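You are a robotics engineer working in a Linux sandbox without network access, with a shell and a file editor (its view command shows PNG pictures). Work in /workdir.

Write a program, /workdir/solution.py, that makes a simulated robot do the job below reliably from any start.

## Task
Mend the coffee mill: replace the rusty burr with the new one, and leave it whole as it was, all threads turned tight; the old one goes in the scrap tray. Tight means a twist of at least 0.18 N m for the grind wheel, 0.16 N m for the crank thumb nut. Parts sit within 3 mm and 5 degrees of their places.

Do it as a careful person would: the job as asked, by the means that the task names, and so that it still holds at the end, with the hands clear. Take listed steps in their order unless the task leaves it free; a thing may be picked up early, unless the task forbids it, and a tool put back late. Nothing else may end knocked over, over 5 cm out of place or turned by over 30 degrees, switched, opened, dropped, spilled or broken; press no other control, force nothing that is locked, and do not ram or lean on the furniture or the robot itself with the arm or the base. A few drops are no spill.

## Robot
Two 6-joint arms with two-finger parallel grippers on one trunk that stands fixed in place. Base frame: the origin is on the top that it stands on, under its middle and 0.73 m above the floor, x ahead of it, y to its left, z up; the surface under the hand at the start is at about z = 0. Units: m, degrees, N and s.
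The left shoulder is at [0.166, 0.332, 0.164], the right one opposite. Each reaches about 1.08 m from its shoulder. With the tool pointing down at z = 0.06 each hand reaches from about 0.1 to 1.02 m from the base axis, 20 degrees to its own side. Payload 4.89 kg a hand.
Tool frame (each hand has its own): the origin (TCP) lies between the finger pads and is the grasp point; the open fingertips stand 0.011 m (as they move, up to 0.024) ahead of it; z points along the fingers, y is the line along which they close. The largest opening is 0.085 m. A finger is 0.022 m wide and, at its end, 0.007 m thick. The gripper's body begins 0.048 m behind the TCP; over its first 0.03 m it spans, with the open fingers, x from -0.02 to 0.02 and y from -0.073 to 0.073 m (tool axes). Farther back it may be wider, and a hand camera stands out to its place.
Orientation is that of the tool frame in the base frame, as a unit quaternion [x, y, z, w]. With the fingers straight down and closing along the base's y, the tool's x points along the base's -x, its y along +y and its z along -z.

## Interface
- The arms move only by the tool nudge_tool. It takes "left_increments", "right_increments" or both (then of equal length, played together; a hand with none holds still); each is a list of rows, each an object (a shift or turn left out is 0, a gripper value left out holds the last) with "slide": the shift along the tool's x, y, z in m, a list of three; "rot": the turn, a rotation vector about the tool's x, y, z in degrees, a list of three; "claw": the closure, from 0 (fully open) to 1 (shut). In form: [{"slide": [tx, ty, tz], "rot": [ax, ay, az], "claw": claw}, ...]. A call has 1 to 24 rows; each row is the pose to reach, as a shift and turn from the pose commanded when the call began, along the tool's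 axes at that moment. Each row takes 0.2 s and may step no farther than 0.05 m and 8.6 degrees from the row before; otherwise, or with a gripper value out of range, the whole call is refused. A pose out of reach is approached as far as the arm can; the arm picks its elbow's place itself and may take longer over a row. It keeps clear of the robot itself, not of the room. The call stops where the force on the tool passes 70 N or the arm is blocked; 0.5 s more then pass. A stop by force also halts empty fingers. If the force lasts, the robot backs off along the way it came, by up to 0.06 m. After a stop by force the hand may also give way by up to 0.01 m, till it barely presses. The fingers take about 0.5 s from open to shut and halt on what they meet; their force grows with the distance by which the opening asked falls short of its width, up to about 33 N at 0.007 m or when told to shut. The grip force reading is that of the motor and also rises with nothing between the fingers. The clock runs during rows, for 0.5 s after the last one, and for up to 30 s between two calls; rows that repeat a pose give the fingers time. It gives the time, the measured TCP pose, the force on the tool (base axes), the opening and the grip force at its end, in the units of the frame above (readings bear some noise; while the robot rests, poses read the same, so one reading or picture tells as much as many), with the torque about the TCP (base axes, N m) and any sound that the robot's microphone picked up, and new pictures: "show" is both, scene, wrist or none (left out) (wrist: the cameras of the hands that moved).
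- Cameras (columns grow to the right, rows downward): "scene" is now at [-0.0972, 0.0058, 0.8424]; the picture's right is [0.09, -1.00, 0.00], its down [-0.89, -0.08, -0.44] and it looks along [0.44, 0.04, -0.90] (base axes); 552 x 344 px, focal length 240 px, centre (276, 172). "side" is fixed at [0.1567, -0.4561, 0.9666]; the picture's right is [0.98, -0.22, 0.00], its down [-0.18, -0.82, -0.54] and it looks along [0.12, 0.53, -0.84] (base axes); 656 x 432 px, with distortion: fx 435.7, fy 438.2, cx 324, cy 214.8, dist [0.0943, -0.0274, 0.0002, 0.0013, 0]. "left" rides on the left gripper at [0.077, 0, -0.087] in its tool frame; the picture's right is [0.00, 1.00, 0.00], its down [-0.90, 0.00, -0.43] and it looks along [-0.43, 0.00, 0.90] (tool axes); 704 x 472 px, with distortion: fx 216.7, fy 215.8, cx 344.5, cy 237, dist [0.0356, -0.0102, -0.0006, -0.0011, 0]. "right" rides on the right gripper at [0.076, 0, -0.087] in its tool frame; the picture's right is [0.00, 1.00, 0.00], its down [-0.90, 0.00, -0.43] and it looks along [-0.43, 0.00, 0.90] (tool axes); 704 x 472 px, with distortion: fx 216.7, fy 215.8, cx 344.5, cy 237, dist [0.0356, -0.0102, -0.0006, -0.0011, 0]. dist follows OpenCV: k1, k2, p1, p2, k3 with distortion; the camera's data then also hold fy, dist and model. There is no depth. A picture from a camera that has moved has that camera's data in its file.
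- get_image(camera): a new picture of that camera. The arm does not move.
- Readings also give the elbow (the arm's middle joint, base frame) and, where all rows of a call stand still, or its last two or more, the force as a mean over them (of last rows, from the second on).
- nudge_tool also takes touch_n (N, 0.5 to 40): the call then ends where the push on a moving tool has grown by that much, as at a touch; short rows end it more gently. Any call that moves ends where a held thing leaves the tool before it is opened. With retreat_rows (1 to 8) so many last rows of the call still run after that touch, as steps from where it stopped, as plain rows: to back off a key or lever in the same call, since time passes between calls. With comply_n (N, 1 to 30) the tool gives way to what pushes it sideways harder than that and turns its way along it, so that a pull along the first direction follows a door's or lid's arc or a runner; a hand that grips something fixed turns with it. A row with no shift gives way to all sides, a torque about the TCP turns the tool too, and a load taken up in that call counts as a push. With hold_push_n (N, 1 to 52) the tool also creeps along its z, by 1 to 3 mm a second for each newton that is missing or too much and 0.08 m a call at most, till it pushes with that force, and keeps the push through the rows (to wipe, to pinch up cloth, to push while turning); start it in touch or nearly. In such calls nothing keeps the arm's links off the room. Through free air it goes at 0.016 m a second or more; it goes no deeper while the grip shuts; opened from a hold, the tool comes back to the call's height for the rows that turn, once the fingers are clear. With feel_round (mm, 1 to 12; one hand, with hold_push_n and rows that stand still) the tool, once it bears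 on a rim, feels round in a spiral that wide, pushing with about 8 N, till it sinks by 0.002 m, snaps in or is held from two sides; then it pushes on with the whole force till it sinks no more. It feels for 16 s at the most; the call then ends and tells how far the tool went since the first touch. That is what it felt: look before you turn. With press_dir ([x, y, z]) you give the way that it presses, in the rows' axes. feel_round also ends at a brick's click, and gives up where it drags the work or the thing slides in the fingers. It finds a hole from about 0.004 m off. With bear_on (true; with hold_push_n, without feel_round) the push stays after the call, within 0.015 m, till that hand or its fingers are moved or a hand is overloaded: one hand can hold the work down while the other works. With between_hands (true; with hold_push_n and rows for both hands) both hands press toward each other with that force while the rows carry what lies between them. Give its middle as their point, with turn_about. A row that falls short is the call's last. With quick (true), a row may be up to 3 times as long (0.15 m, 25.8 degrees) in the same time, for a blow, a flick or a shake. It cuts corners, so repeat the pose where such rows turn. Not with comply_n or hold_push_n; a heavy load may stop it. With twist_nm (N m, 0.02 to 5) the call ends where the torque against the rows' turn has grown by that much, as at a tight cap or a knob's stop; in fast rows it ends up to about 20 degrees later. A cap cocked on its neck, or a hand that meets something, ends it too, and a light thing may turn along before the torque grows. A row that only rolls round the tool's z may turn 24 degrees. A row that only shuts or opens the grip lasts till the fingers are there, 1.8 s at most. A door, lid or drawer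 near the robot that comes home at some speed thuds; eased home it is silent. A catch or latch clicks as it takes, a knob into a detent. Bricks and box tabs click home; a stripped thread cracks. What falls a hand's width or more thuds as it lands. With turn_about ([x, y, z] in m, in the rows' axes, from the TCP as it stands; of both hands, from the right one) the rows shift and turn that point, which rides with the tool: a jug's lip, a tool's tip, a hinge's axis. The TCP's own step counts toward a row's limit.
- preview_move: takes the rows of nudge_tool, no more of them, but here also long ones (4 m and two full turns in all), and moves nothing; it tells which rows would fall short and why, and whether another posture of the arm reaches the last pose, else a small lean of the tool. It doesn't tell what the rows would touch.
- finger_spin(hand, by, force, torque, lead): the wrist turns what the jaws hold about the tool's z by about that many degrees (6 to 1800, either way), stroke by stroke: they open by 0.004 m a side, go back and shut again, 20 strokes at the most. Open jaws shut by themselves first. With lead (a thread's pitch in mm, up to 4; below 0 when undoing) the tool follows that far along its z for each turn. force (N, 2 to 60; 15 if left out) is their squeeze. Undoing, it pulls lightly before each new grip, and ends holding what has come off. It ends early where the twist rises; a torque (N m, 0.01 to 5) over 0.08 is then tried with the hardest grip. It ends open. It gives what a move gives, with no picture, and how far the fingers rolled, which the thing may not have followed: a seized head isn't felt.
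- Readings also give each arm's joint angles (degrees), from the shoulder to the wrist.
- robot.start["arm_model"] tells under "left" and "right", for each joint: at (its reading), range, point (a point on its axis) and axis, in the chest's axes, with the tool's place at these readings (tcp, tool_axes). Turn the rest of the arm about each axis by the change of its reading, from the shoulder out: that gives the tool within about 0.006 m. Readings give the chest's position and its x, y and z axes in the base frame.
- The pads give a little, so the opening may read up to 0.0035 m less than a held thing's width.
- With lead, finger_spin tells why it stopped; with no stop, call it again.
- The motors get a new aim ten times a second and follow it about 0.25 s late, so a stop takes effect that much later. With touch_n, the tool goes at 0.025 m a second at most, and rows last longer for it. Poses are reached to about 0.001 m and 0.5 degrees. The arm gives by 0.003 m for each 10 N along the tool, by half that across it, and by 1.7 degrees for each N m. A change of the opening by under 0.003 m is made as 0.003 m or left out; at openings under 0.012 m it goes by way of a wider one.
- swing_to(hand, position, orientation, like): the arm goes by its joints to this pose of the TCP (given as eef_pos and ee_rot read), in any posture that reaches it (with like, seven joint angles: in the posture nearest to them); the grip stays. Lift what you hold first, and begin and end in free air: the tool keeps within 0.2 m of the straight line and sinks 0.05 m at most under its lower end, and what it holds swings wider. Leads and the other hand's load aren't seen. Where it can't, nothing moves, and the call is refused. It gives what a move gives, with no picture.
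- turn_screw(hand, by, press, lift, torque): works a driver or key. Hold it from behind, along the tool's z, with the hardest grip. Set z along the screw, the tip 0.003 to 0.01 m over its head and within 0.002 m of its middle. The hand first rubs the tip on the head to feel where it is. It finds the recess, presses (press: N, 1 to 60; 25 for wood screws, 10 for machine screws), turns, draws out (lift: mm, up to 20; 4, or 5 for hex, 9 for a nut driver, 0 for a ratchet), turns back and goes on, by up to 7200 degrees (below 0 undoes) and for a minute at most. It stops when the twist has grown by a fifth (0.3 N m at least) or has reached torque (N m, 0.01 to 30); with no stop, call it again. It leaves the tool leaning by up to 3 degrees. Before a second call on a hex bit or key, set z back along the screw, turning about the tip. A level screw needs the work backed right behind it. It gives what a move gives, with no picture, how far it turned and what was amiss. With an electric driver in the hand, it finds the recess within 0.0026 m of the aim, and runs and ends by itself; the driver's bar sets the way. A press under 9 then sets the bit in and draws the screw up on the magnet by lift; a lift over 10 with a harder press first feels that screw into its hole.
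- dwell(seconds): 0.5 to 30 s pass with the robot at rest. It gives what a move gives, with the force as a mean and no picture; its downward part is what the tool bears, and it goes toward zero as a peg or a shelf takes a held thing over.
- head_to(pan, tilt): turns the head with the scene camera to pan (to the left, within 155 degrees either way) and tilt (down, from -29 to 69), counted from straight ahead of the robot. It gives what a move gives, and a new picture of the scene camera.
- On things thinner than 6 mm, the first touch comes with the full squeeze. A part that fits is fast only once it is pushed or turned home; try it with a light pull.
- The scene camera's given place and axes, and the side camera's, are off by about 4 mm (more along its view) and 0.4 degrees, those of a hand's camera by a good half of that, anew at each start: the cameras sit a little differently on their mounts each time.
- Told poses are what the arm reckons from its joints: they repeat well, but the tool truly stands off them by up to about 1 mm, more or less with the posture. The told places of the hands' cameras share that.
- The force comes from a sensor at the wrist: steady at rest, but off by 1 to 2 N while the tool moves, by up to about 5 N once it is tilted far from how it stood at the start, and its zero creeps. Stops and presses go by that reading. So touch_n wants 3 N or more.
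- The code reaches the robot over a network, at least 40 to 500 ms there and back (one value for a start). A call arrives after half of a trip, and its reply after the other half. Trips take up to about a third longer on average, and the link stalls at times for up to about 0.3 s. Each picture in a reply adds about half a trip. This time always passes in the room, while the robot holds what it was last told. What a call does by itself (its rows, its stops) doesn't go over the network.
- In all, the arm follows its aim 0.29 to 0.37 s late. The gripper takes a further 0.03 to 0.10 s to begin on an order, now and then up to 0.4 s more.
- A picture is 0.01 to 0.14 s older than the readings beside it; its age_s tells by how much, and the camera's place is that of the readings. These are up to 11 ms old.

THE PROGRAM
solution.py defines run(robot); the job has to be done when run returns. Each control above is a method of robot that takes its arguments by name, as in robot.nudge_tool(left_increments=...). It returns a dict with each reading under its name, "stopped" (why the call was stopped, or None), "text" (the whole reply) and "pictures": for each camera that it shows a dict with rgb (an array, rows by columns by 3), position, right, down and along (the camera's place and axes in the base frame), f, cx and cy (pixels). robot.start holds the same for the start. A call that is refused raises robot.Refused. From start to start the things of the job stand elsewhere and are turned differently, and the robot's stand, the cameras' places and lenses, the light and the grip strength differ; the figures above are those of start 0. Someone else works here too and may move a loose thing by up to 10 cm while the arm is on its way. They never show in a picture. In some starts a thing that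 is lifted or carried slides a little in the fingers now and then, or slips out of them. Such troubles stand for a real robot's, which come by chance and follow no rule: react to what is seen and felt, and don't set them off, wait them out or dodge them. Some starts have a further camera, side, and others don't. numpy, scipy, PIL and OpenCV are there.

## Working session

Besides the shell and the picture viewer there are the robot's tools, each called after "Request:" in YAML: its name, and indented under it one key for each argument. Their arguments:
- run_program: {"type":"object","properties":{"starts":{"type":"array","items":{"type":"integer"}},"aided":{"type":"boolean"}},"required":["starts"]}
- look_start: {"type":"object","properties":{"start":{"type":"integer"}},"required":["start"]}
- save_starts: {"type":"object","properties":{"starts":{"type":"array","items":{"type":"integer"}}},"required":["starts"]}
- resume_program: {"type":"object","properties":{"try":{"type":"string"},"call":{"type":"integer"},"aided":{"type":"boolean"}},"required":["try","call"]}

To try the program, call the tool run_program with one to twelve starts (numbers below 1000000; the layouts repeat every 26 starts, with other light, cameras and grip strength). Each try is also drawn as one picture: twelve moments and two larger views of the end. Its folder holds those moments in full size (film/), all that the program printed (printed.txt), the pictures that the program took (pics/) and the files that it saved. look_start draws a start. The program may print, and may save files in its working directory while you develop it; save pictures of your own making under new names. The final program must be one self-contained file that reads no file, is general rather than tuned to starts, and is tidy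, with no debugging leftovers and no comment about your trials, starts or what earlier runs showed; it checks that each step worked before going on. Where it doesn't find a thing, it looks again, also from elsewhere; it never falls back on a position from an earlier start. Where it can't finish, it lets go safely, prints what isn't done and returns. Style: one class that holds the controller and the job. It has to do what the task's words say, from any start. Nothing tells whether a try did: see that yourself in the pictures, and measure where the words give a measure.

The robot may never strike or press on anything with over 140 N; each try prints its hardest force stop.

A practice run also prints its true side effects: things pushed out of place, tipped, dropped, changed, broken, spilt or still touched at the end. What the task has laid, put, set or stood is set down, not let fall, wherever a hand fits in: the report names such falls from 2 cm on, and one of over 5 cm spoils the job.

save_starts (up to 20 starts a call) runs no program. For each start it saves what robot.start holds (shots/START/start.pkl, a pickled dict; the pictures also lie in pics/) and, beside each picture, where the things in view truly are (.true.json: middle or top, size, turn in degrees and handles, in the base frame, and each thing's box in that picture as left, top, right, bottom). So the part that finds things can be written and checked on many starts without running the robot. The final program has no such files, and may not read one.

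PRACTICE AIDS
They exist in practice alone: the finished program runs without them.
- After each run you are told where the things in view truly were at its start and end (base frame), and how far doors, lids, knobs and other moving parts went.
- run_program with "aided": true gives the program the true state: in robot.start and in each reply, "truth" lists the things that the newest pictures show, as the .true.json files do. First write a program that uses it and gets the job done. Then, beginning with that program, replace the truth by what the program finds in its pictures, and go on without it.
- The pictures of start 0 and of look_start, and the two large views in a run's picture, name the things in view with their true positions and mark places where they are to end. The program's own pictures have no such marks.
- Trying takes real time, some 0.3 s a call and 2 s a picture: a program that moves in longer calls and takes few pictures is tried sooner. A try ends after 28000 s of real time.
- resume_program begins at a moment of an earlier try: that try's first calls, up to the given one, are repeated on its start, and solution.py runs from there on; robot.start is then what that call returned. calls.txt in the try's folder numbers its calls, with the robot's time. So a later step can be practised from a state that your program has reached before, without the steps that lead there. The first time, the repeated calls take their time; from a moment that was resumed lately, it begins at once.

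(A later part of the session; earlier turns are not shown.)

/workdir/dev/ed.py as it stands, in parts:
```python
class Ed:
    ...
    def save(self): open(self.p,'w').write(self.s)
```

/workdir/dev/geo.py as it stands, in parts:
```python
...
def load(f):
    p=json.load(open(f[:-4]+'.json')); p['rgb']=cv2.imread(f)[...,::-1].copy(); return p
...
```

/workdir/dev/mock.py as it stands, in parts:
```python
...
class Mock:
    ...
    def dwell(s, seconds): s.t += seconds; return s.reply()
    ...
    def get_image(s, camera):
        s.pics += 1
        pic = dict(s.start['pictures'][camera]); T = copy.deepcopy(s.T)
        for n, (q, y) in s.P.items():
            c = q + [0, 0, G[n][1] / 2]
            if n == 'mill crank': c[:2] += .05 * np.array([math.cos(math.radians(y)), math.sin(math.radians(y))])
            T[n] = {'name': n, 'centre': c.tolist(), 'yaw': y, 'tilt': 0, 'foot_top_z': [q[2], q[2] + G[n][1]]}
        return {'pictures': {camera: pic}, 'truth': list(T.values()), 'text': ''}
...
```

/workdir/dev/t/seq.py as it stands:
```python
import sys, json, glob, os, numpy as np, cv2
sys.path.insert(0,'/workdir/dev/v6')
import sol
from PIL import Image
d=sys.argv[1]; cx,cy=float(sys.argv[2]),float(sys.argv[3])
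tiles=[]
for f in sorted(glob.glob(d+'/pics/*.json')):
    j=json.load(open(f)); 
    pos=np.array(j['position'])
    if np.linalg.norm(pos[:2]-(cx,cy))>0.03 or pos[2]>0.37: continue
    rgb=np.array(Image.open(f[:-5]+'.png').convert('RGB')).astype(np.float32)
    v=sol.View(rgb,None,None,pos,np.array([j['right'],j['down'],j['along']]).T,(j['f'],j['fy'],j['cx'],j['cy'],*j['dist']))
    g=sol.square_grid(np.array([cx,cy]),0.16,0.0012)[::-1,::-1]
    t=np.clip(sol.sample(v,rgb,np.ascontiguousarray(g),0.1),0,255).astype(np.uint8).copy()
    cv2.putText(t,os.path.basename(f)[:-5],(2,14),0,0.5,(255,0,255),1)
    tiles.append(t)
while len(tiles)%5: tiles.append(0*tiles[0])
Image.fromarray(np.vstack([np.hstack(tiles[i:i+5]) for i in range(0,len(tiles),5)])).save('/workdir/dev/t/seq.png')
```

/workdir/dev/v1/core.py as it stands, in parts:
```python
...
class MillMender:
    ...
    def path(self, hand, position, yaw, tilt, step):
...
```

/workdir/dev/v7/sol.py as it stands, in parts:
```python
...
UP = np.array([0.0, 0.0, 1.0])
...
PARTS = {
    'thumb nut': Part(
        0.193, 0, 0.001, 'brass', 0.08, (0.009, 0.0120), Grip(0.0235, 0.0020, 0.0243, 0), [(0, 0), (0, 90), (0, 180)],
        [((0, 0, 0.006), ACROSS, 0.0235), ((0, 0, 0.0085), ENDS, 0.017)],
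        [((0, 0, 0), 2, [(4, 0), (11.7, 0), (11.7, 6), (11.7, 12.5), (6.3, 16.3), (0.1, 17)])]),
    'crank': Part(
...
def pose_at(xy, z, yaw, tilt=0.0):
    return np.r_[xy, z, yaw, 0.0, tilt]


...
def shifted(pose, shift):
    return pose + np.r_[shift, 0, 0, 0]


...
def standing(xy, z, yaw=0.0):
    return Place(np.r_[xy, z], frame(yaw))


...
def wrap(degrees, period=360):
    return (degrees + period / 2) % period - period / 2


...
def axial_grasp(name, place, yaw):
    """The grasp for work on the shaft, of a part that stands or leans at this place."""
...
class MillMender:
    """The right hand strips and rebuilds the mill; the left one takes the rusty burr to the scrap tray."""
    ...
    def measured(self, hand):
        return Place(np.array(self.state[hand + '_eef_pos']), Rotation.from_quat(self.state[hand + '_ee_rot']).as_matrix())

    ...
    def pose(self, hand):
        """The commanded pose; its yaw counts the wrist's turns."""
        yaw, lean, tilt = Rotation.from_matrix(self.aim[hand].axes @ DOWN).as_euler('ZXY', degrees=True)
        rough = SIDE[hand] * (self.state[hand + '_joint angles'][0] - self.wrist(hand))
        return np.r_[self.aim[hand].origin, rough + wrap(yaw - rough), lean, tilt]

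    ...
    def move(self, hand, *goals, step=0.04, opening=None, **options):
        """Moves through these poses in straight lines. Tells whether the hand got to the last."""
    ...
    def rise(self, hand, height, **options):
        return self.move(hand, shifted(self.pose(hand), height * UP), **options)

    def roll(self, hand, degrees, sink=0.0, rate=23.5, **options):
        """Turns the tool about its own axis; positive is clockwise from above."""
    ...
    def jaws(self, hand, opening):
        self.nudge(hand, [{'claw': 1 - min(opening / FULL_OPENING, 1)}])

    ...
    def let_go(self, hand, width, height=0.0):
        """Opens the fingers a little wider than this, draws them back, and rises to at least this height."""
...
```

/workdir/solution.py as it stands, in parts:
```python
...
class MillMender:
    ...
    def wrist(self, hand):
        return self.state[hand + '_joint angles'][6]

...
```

```bash
cd /workdir && cat dev/v7/sol.py > solution.py && cat >> solution.py <<'EOF'

def run(robot):
    m = MillMender.__new__(MillMender); h = 'right'
    m.robot = robot; m.state = robot.dwell(seconds=0.5)
    m.aim = {h: m.measured(h)}; m.load = {h: None}
    def truth():
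        return {t['name']: t for t in robot.get_image(camera=h)['truth']}
    T = truth(); b = T['coffee mill body']; xy = np.array(T['crank thumb nut']['centre'][:2])
    yaw = m.pose(h)[3] + wrap(b['yaw'] + 180 - m.pose(h)[3], 180)
    m.move(h, pose_at(xy, 0.30, yaw), opening=0.05)
    for name, true in (('wheel', 'grind wheel'), ('thumb nut', 'crank thumb nut')):
        g = axial_grasp(name, standing(xy, PARTS[name].seat), yaw)
        m.move(h, shifted(g.pose, 0.04 * UP), opening=g.width + 0.015); m.move(h, g.pose, step=0.004, touch_n=6)
        m.jaws(h, 0); idle = m.state['right_moment'][2]; m.rise(h, -0.0025)
        out = []
        for i in range(10):
            T = truth(); out.append('%.2f:%d' % (m.state['right_moment'][2] - idle, wrap(T[true]['yaw'] - T['coffee mill body']['yaw'])))
            if m.state['right_moment'][2] - idle > 0.24: break
            m.roll(h, 1.0)
        print(name, 'width', m.state['right_width'], 'twist:angle on body', *out)
        m.let_go(h, g.width, 0.28)
EOF
for s in 233 225 242; do tail -1 runs/06[12]_start$s/calls.txt; done
python dev/t/seq.py runs/061_start228 0.28 -0.054 && cp dev/t/seq.png dev/t/seq228.png
```

```text
490 1026.9 s nudge_tool
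523 927.2 s nudge_tool
531 1216.1 s nudge_tool
```

Request:
resume_program:
  try: "062_start233"
  call: 490
  aided: true

```text
start 233: the program ran to its end; ended at 1081 s after 46 calls; force stops 0; side effects: none; picture: runs/063_start233/film.png
truly, at the start (base frame, m): coffee mill body middle [0.291, -0.168, 0.102], turned -45.0 degrees; new burr middle [0.211, -0.422, 0.02], turned -102.0 degrees; mill hopper middle [0.291, -0.168, 0.133], turned -45.0 degrees; lock collar middle [0.291, -0.168, 0.176], turned -45.0 degrees; mill crank middle [0.326, -0.203, 0.203], turned -45.0 degrees; grind wheel middle [0.291, -0.168, 0.168], turned -45.0 degrees; crank thumb nut middle [0.291, -0.168, 0.201], turned -45.0 degrees; rusty burr middle [0.291, -0.168, 0.119], turned -45.0 degrees; cmill scrap top [0.247, 0.263, 0.004], turned -60.0 degrees; coffee mill leaflet middle [0.652, -0.118, 0.133], turned -91.0 degrees
truly, at the end (base frame, m): coffee mill body middle [0.291, -0.161, 0.102], turned -45.0 degrees; new burr middle [0.291, -0.16, 0.119], turned -57.0 degrees; mill hopper middle [0.291, -0.16, 0.133], turned -44.0 degrees; lock collar middle [0.291, -0.161, 0.176], turned -44.0 degrees; mill crank middle [0.325, -0.196, 0.203], turned -46.0 degrees; grind wheel middle [0.291, -0.161, 0.167], turned 130.0 degrees; crank thumb nut middle [0.291, -0.161, 0.201], turned -166.0 degrees; rusty burr middle [0.256, 0.26, 0.02], turned -130.0 degrees; cmill scrap top [0.247, 0.263, 0.004], turned -60.0 degrees; coffee mill drawer middle [0.276, -0.176, 0.028], slid to 0.0 (shut 0.0, open 0.06); blue parts tray middle [0.211, -0.422, 0.006], turned -102.0 degrees; coffee mill leaflet middle [0.652, -0.118, 0.133], turned -91.0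 degrees
truly, parts that move: coffee mill drawer slides from 0 (shut) to 60 (open) mm: 0 at the start, 0 to 0 on the way, 0 at the end
wheel width 0.0324 twist:angle on body -0.07:175 -0.03:175 -0.03:176 0.05:176 0.17:175 0.26:175
thumb nut width 0.0232 twist:angle on body -0.03:-121 0.12:-121 0.12:-121 0.11:-121 0.10:-121 0.07:-121 0.07:-121 0.06:-121 0.02:-121 0.01:-121
```

Request:
resume_program:
  try: "061_start225"
  call: 523
  aided: true

```text
start 225: the program ran to its end; ended at 960 s after 38 calls; force stops 0; side effects: none; picture: runs/064_start225/film.png
truly, at the start (base frame, m): coffee mill body middle [0.274, -0.181, 0.102], turned -119.0 degrees; new burr middle [0.232, -0.413, 0.02], turned -116.0 degrees; mill hopper middle [0.274, -0.181, 0.133], turned -119.0 degrees; lock collar middle [0.274, -0.181, 0.176], turned -119.0 degrees; mill crank middle [0.25, -0.225, 0.203], turned -119.0 degrees; grind wheel middle [0.274, -0.181, 0.168], turned -119.0 degrees; crank thumb nut middle [0.274, -0.181, 0.201], turned -119.0 degrees; rusty burr middle [0.274, -0.181, 0.119], turned -119.0 degrees; cmill scrap top [0.265, 0.252, 0.004], turned -116.0 degrees; coffee mill leaflet middle [0.605, -0.085, 0.133], turned -100.0 degrees
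truly, at the end (base frame, m): coffee mill body middle [0.282, -0.185, 0.102], turned -127.0 degrees; new burr middle [0.282, -0.185, 0.119], turned -78.0 degrees; mill hopper middle [0.282, -0.186, 0.133], turned -124.0 degrees; lock collar middle [0.282, -0.185, 0.176], turned -37.0 degrees; mill crank middle [0.251, -0.224, 0.203], turned -129.0 degrees; grind wheel middle [0.282, -0.185, 0.167], turned -114.0 degrees; crank thumb nut middle [0.282, -0.185, 0.201], turned 34.0 degrees; rusty burr middle [0.272, 0.246, 0.02], turned 152.0 degrees; cmill scrap top [0.265, 0.253, 0.004], turned -116.0 degrees; coffee mill drawer middle [0.265, -0.173, 0.028], slid to 0.0 (shut 0.0, open 0.06); blue parts tray middle [0.232, -0.413, 0.006], turned -116.0 degrees; coffee mill leaflet middle [0.605, -0.085, 0.133], turned -100.0 degrees
truly, parts that move: coffee mill drawer slides from 0 (shut) to 60 (open) mm: 0 at the start, 0 to 0 on the way, 0 at the end
wheel width 0.0341 twist:angle on body 0.14:13 0.48:13
thumb nut width 0.0236 twist:angle on body 0.00:161 0.19:161 0.18:161 0.20:161 0.17:161 0.14:161 0.15:161 0.12:161 0.07:161 0.07:161
```

View /workdir/dev/t/seq228.png

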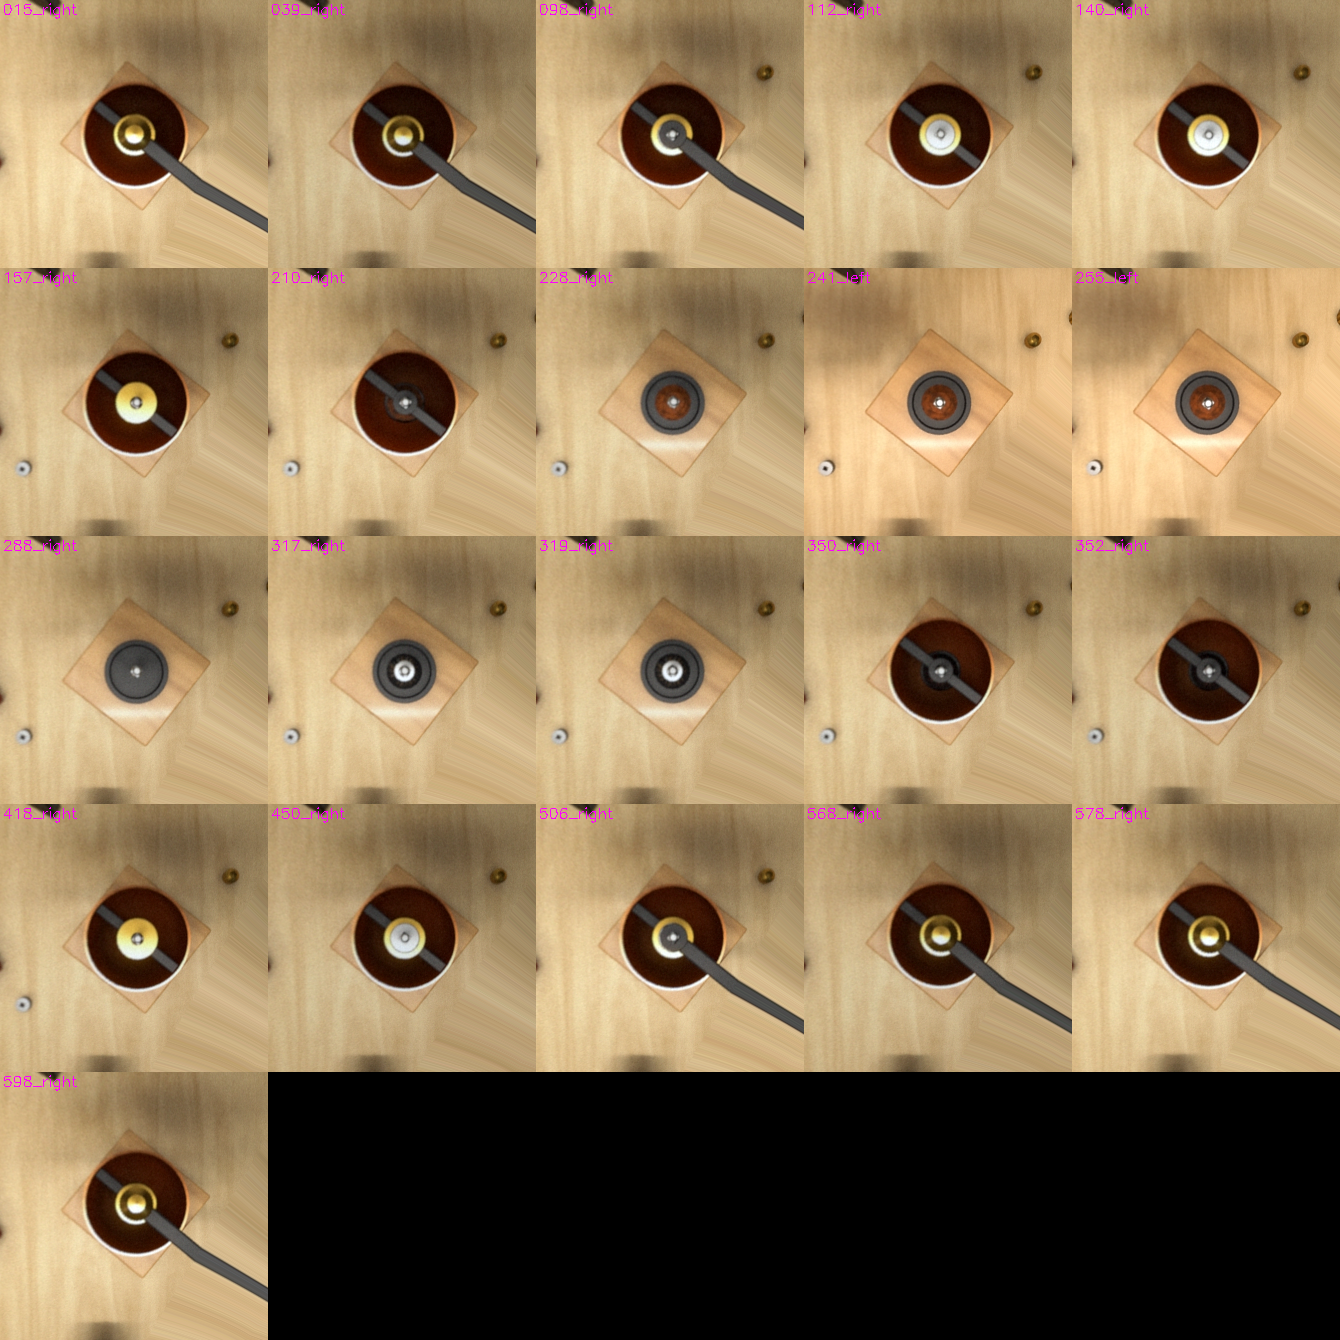

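```bash
cd /workdir && python - <<'EOF'
s=open('solution.py').read()
s=s.replace("(('wheel', 'grind wheel'), ('thumb nut', 'crank thumb nut')):","(('thumb nut', 'crank thumb nut'),):")
s=s.replace("m.roll(h, 1.0)","m.roll(h, 2.5)").replace("out.append('%.2f:%d' % (m.state['right_moment'][2] - idle,","out.append('j%.1f %.2f:%d' % (m.wrist(h), m.state['right_moment'][2] - idle,")
open('solution.py','w').write(s)
EOF
tail -22 solution.py
```

```text
    MillMender(robot).mend()

def run(robot):
    m = MillMender.__new__(MillMender); h = 'right'
    m.robot = robot; m.state = robot.dwell(seconds=0.5)
    m.aim = {h: m.measured(h)}; m.load = {h: None}
    def truth():
        return {t['name']: t for t in robot.get_image(camera=h)['truth']}
    T = truth(); b = T['coffee mill body']; xy = np.array(T['crank thumb nut']['centre'][:2])
    yaw = m.pose(h)[3] + wrap(b['yaw'] + 180 - m.pose(h)[3], 180)
    m.move(h, pose_at(xy, 0.30, yaw), opening=0.05)
    for name, true in (('thumb nut', 'crank thumb nut'),):
        g = axial_grasp(name, standing(xy, PARTS[name].seat), yaw)
        m.move(h, shifted(g.pose, 0.04 * UP), opening=g.width + 0.015); m.move(h, g.pose, step=0.004, touch_n=6)
        m.jaws(h, 0); idle = m.state['right_moment'][2]; m.rise(h, -0.0025)
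        out = []
        for i in range(10):
            T = truth(); out.append('j%.1f %.2f:%d' % (m.wrist(h), m.state['right_moment'][2] - idle, wrap(T[true]['yaw'] - T['coffee mill body']['yaw'])))
            if m.state['right_moment'][2] - idle > 0.24: break
            m.roll(h, 2.5)
        print(name, 'width', m.state['right_width'], 'twist:angle on body', *out)
        m.let_go(h, g.width, 0.28)
```

Request:
resume_program:
  try: "062_start233"
  call: 490
  aided: true

```text
start 233: the program ran to its end; ended at 1054 s after 22 calls; force stops 0; side effects: none; picture: runs/065_start233/film.png
truly, at the start (base frame, m): coffee mill body middle [0.291, -0.168, 0.102], turned -45.0 degrees; new burr middle [0.211, -0.422, 0.02], turned -102.0 degrees; mill hopper middle [0.291, -0.168, 0.133], turned -45.0 degrees; lock collar middle [0.291, -0.168, 0.176], turned -45.0 degrees; mill crank middle [0.326, -0.203, 0.203], turned -45.0 degrees; grind wheel middle [0.291, -0.168, 0.168], turned -45.0 degrees; crank thumb nut middle [0.291, -0.168, 0.201], turned -45.0 degrees; rusty burr middle [0.291, -0.168, 0.119], turned -45.0 degrees; cmill scrap top [0.247, 0.263, 0.004], turned -60.0 degrees; coffee mill leaflet middle [0.652, -0.118, 0.133], turned -91.0 degrees
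truly, at the end (base frame, m): coffee mill body middle [0.29, -0.161, 0.102], turned -45.0 degrees; new burr middle [0.291, -0.161, 0.119], turned -57.0 degrees; mill hopper middle [0.29, -0.16, 0.133], turned -45.0 degrees; lock collar middle [0.29, -0.161, 0.176], turned -45.0 degrees; mill crank middle [0.324, -0.197, 0.203], turned -47.0 degrees; grind wheel middle [0.29, -0.161, 0.167], turned 130.0 degrees; crank thumb nut middle [0.29, -0.161, 0.201], turned -166.0 degrees; rusty burr middle [0.256, 0.26, 0.02], turned -130.0 degrees; cmill scrap top [0.247, 0.263, 0.004], turned -60.0 degrees; coffee mill drawer middle [0.276, -0.176, 0.028], slid to 0.0 (shut 0.0, open 0.06); blue parts tray middle [0.211, -0.422, 0.006], turned -102.0 degrees; coffee mill leaflet middle [0.652, -0.118, 0.133], turned -91.0 degrees
truly, parts that move: coffee mill drawer slides from 0 (shut) to 60 (open) mm: 0 at the start, 0 to 0 on the way, 0 at the end
thumb nut width 0.0227 twist:angle on body j-109.5 0.02:-121 j-107.1 0.12:-121 j-104.5 0.10:-121 j-102.3 0.08:-121 j-99.8 0.02:-121 j-97.4 0.17:-121 j-95.2 0.26:-121
```

Request:
resume_program:
  try: "061_start225"
  call: 523
  aided: true

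```text
start 225: the program ran to its end; ended at 947 s after 28 calls; force stops 0; side effects: none; picture: runs/066_start225/film.png
truly, at the start (base frame, m): coffee mill body middle [0.274, -0.181, 0.102], turned -119.0 degrees; new burr middle [0.232, -0.413, 0.02], turned -116.0 degrees; mill hopper middle [0.274, -0.181, 0.133], turned -119.0 degrees; lock collar middle [0.274, -0.181, 0.176], turned -119.0 degrees; mill crank middle [0.25, -0.225, 0.203], turned -119.0 degrees; grind wheel middle [0.274, -0.181, 0.168], turned -119.0 degrees; crank thumb nut middle [0.274, -0.181, 0.201], turned -119.0 degrees; rusty burr middle [0.274, -0.181, 0.119], turned -119.0 degrees; cmill scrap top [0.265, 0.252, 0.004], turned -116.0 degrees; coffee mill leaflet middle [0.605, -0.085, 0.133], turned -100.0 degrees
truly, at the end (base frame, m): coffee mill body middle [0.282, -0.185, 0.102], turned -127.0 degrees; new burr middle [0.282, -0.185, 0.119], turned -77.0 degrees; mill hopper middle [0.282, -0.186, 0.133], turned -124.0 degrees; lock collar middle [0.282, -0.185, 0.176], turned -37.0 degrees; mill crank middle [0.251, -0.224, 0.203], turned -129.0 degrees; grind wheel middle [0.282, -0.185, 0.167], turned -114.0 degrees; crank thumb nut middle [0.282, -0.185, 0.201], turned 33.0 degrees; rusty burr middle [0.272, 0.246, 0.02], turned 152.0 degrees; cmill scrap top [0.265, 0.253, 0.004], turned -116.0 degrees; coffee mill drawer middle [0.265, -0.173, 0.028], slid to 0.0 (shut 0.0, open 0.06); blue parts tray middle [0.232, -0.413, 0.006], turned -116.0 degrees; coffee mill leaflet middle [0.605, -0.085, 0.133], turned -100.0 degrees
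truly, parts that move: coffee mill drawer slides from 0 (shut) to 60 (open) mm: 0 at the start, 0 to 0 on the way, 0 at the end
thumb nut width 0.0232 twist:angle on body j-30.6 0.01:162 j-28.7 0.18:161 j-26.2 0.11:161 j-23.5 0.11:161 j-20.9 0.08:161 j-17.8 0.03:161 j-15.5 -0.04:161 j-13.5 0.12:161 j-11.2 0.22:161 j-8.8 0.32:161
```

```bash
cd /workdir && cp dev/v7/sol.py solution.py && cmp solution.py runs/062_start253/solution.py && cmp solution.py runs/061_start223/solution.py && echo same-as-tried && python - <<'EOF'
import glob,json,os,numpy as np
for d in sorted(glob.glob('runs/06[12]_start*')):
    P=[(os.path.basename(f)[:-5],np.array(json.load(open(f))['position'])) for f in sorted(glob.glob(d+'/pics/*.json')) if not os.path.basename(f).startswith('000')]
    s=''
    for n,p in P:
        c='m' if abs(p[2]-0.347)<0.004 else ('i' if p[2]<0.33 else 'h')
        s+=c if n.endswith('right') else c.upper()
    print(d[5:],len(P),s)
EOF
```

```text
same-as-tried
061_start223 55 hhhmhhmmmmmmmmIIMHHMMMIIIImiiimmiiimmiiimiiimiiimiiimmm
061_start224 55 hhhmhhmmmmmmmmIIMHHMMMIIIImiiimmiiimmiiimiiimiiimiiimmm
061_start225 57 hhhmhhmmmmmmmmIIMHHMMMIIIImiiiiiimmiimmiiimiiimiiimiiimmm
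061_start226 55 hhhmhhmmmmmmmmIIMHHMMMIIIImiiimmiiimmiimmiiimiiimiiimmm
061_start228 65 hhhmhhmmmmmmiiiiiimmmmIIMHHMMMIIIImiiimmiiimmiimiiimiiiiiimiiimmm
062_start229 54 hhhmhhmmmmmmmmIMHHMMMIIIImiiimmiiimmiiimiiimiiimiiimmm
062_start230 54 hhhmhhmmmmmmmmIMHHMMMIIIImiiimmiiimmiiimiiimiiimiiimmm
062_start231 54 hhhmhhmmmmmmmmIIMHHMMMIIIImiiimmiiimmiiimiimiiimiiimmm
062_start232 55 hhhmhhmmmmmmmmIIMHHMMMIIIImiiimmiiimmiiimiiimiiimiiimmm
062_start233 54 hhhmhhmmmmmmmmIIMHHMMMIIIImiiimmiiimmiimiiimiiimiiimmm
062_start242 62 hhhhhiiihhhmhhmmmmmmmmIIMHHMMMIIIImiiimmiiimmiimiiimiiimiiimmm
062_start253 59 hhhmhhmmmmmmmmIIMHHMMMIIIImiiimmiiimmiiimiiimiiimiiimiiimmm
```

```bash
cd /workdir && python - <<'EOF'
import glob,json,os,numpy as np,cv2
from PIL import Image
def pics(d): return [f for f in sorted(glob.glob(d+'/pics/*.png')) if not os.path.basename(f).startswith('000')]
sel=[('runs/061_start225',[26,27,30,33]),('runs/061_start228',[11,12,15,18,52,55,58]),('runs/062_start253',[35,36,39,40,43,44,47,48,51])]
tiles=[]
for d,idx in sel:
    P=pics(d)
    for i in idx:
        t=np.array(Image.open(P[i]).convert('RGB'))[20:260,210:480].copy()
        cv2.putText(t,d[-3:]+' '+os.path.basename(P[i])[:3],(2,16),0,0.6,(255,0,255),2); tiles.append(t)
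while len(tiles)%5: tiles.append(0*tiles[0])
Image.fromarray(np.vstack([np.hstack(tiles[i:i+5]) for i in range(0,len(tiles),5)])).save('dev/t/extra.png')
EOF
```

```text
(no output)
```

View /workdir/dev/t/extra.png

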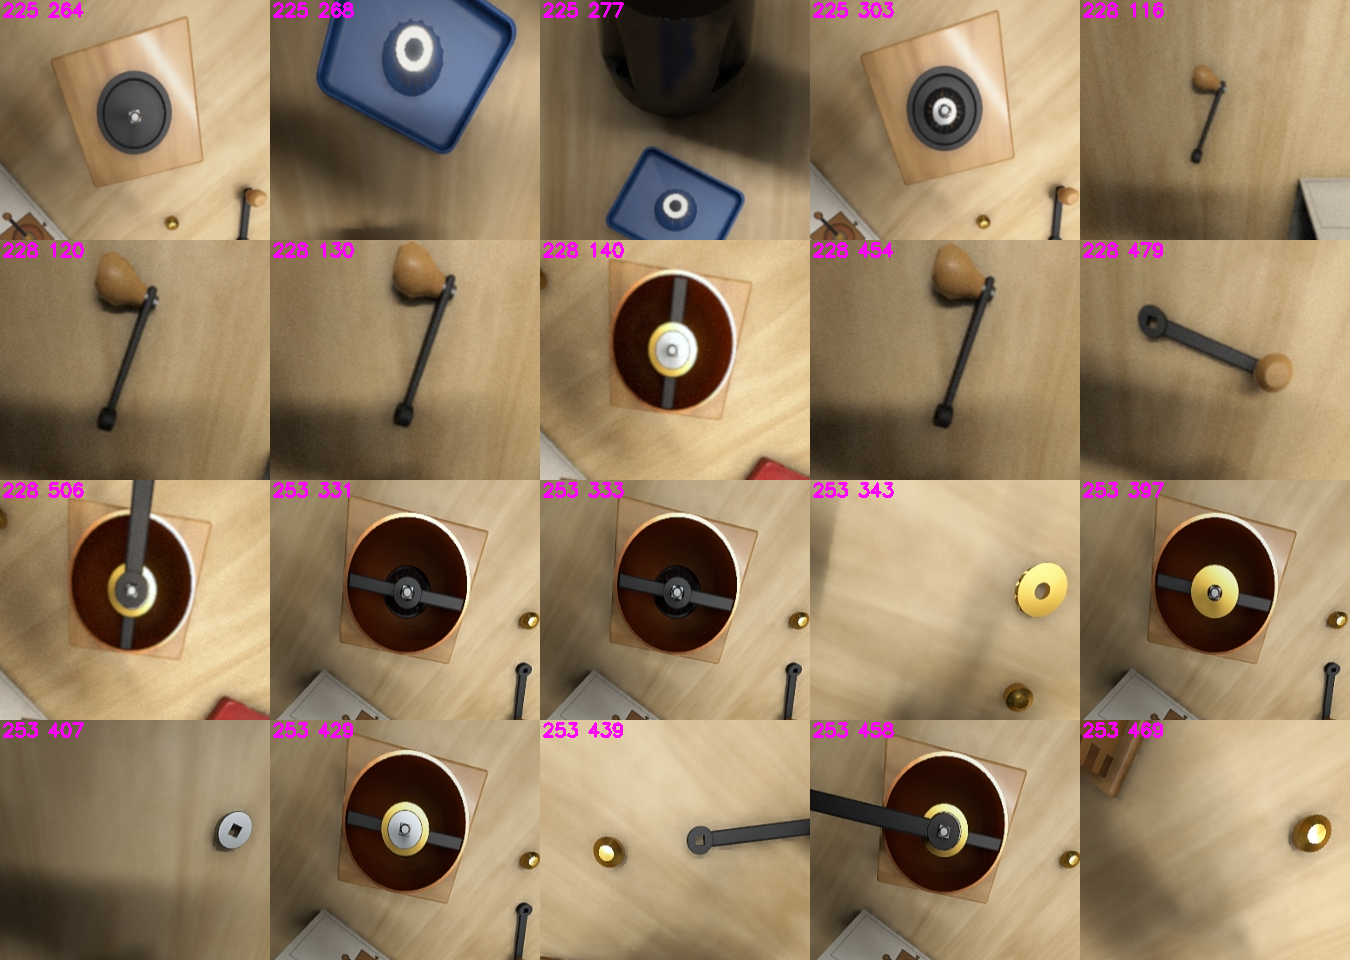

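View /workdir/runs/062_start253/film.png

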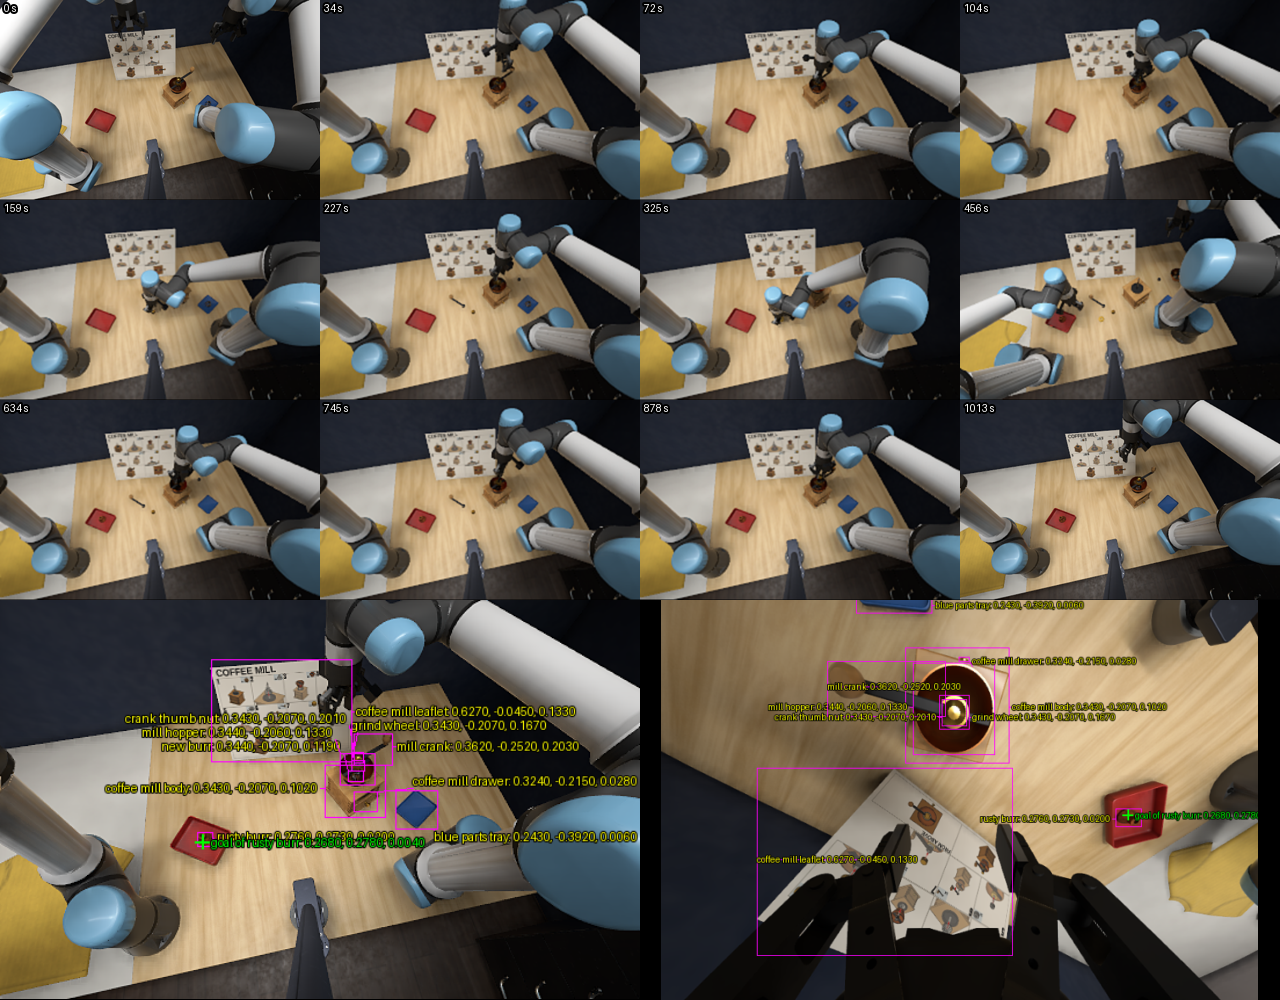

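```bash
cd /workdir && python - <<'EOF'
import glob,os,numpy as np,cv2
from PIL import Image
P=[f for f in sorted(glob.glob('runs/062_start253/pics/*.png')) if not os.path.basename(f).startswith('000')][49:]
tiles=[]
for f in P:
    t=np.array(Image.open(f).convert('RGB'))[20:260,210:480].copy()
    cv2.putText(t,os.path.basename(f)[:3],(2,16),0,0.6,(255,0,255),2); tiles.append(t)
while len(tiles)%5: tiles.append(0*tiles[0])
Image.fromarray(np.vstack([np.hstack(tiles[i:i+5]) for i in range(0,len(tiles),5)])).save('dev/t/extra.png')
EOF
grep -n "get_image" runs/062_start253/calls.txt | tail -11 | tr '\n' ';'; echo; sed -n 408,445p runs/062_start253/calls.txt | tr '\n' ';'
echo; grep -nEi "truth|open\(|start [0-9]|trial|debug|todo" solution.py; grep -c "^class " solution.py; grep -n "print(" solution.py; cmp solution.py runs/062_start253/solution.py && echo final-is-tried
```

```text
406:406 830.0 s get_image;410:410 834.7 s get_image;413:413 836.9 s get_image;416:416 839.6 s get_image;426:426 852.8 s get_image;430:430 857.0 s get_image;433:433 859.2 s get_image;436:436 861.9 s get_image;479:479 965.2 s get_image;489:489 979.3 s get_image;509:509 1011.7 s get_image;
408 833.3 s nudge_tool;409 834.4 s nudge_tool;410 834.7 s get_image;411 835.1 s preview_move;412 836.7 s nudge_tool;413 836.9 s get_image;414 837.4 s preview_move;415 839.3 s nudge_tool;416 839.6 s get_image;417 840.9 s preview_move;418 842.7 s nudge_tool;419 843.8 s nudge_tool;420 845.9 s nudge_tool;421 847.3 s nudge_tool;422 848.8 s nudge_tool;423 849.0 s preview_move;424 850.2 s nudge_tool;425 852.6 s nudge_tool;426 852.8 s get_image;427 853.4 s preview_move;428 855.4 s nudge_tool;429 856.7 s nudge_tool;430 857.0 s get_image;431 857.4 s preview_move;432 858.9 s nudge_tool;433 859.2 s get_image;434 859.7 s preview_move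;435 861.6 s nudge_tool;436 861.9 s get_image;437 863.5 s preview_move;438 865.2 s nudge_tool;439 866.4 s nudge_tool;440 868.5 s nudge_tool;441 869.9 s nudge_tool;442 871.2 s nudge_tool;443 872.6 s nudge_tool;444 876.8 s nudge_tool;445 877.9 s nudge_tool;
1
1545:            print('The mill is mended and the rusty burr is in the scrap tray.')
1547:            print(f'Stopped because {trouble}. Not done: {"; ".join(step[0] for step in steps)}.')
final-is-tried
```

View /workdir/dev/t/extra.png

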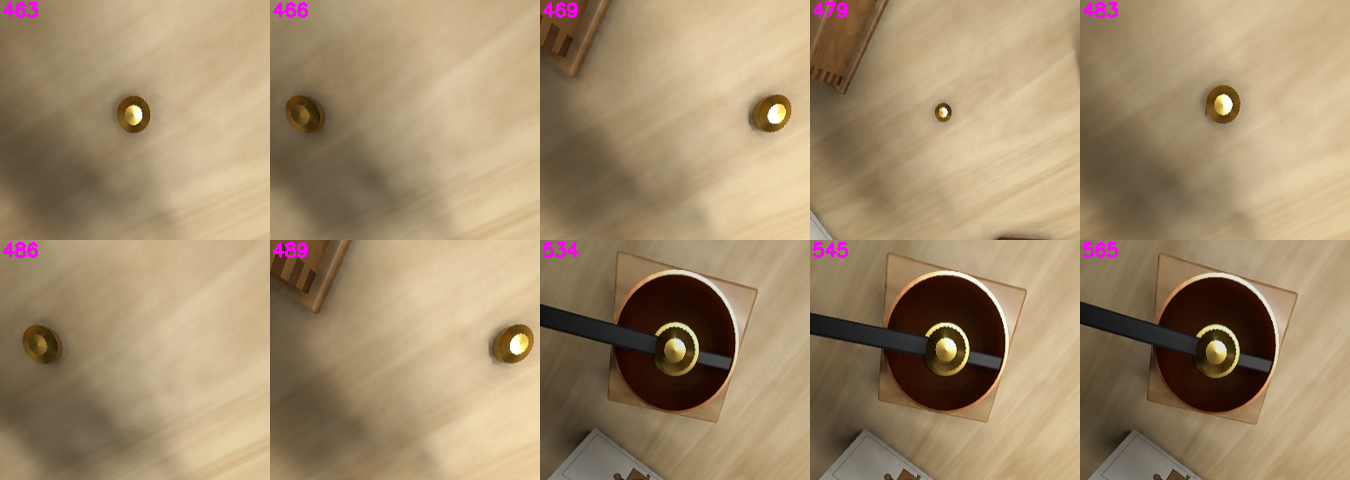

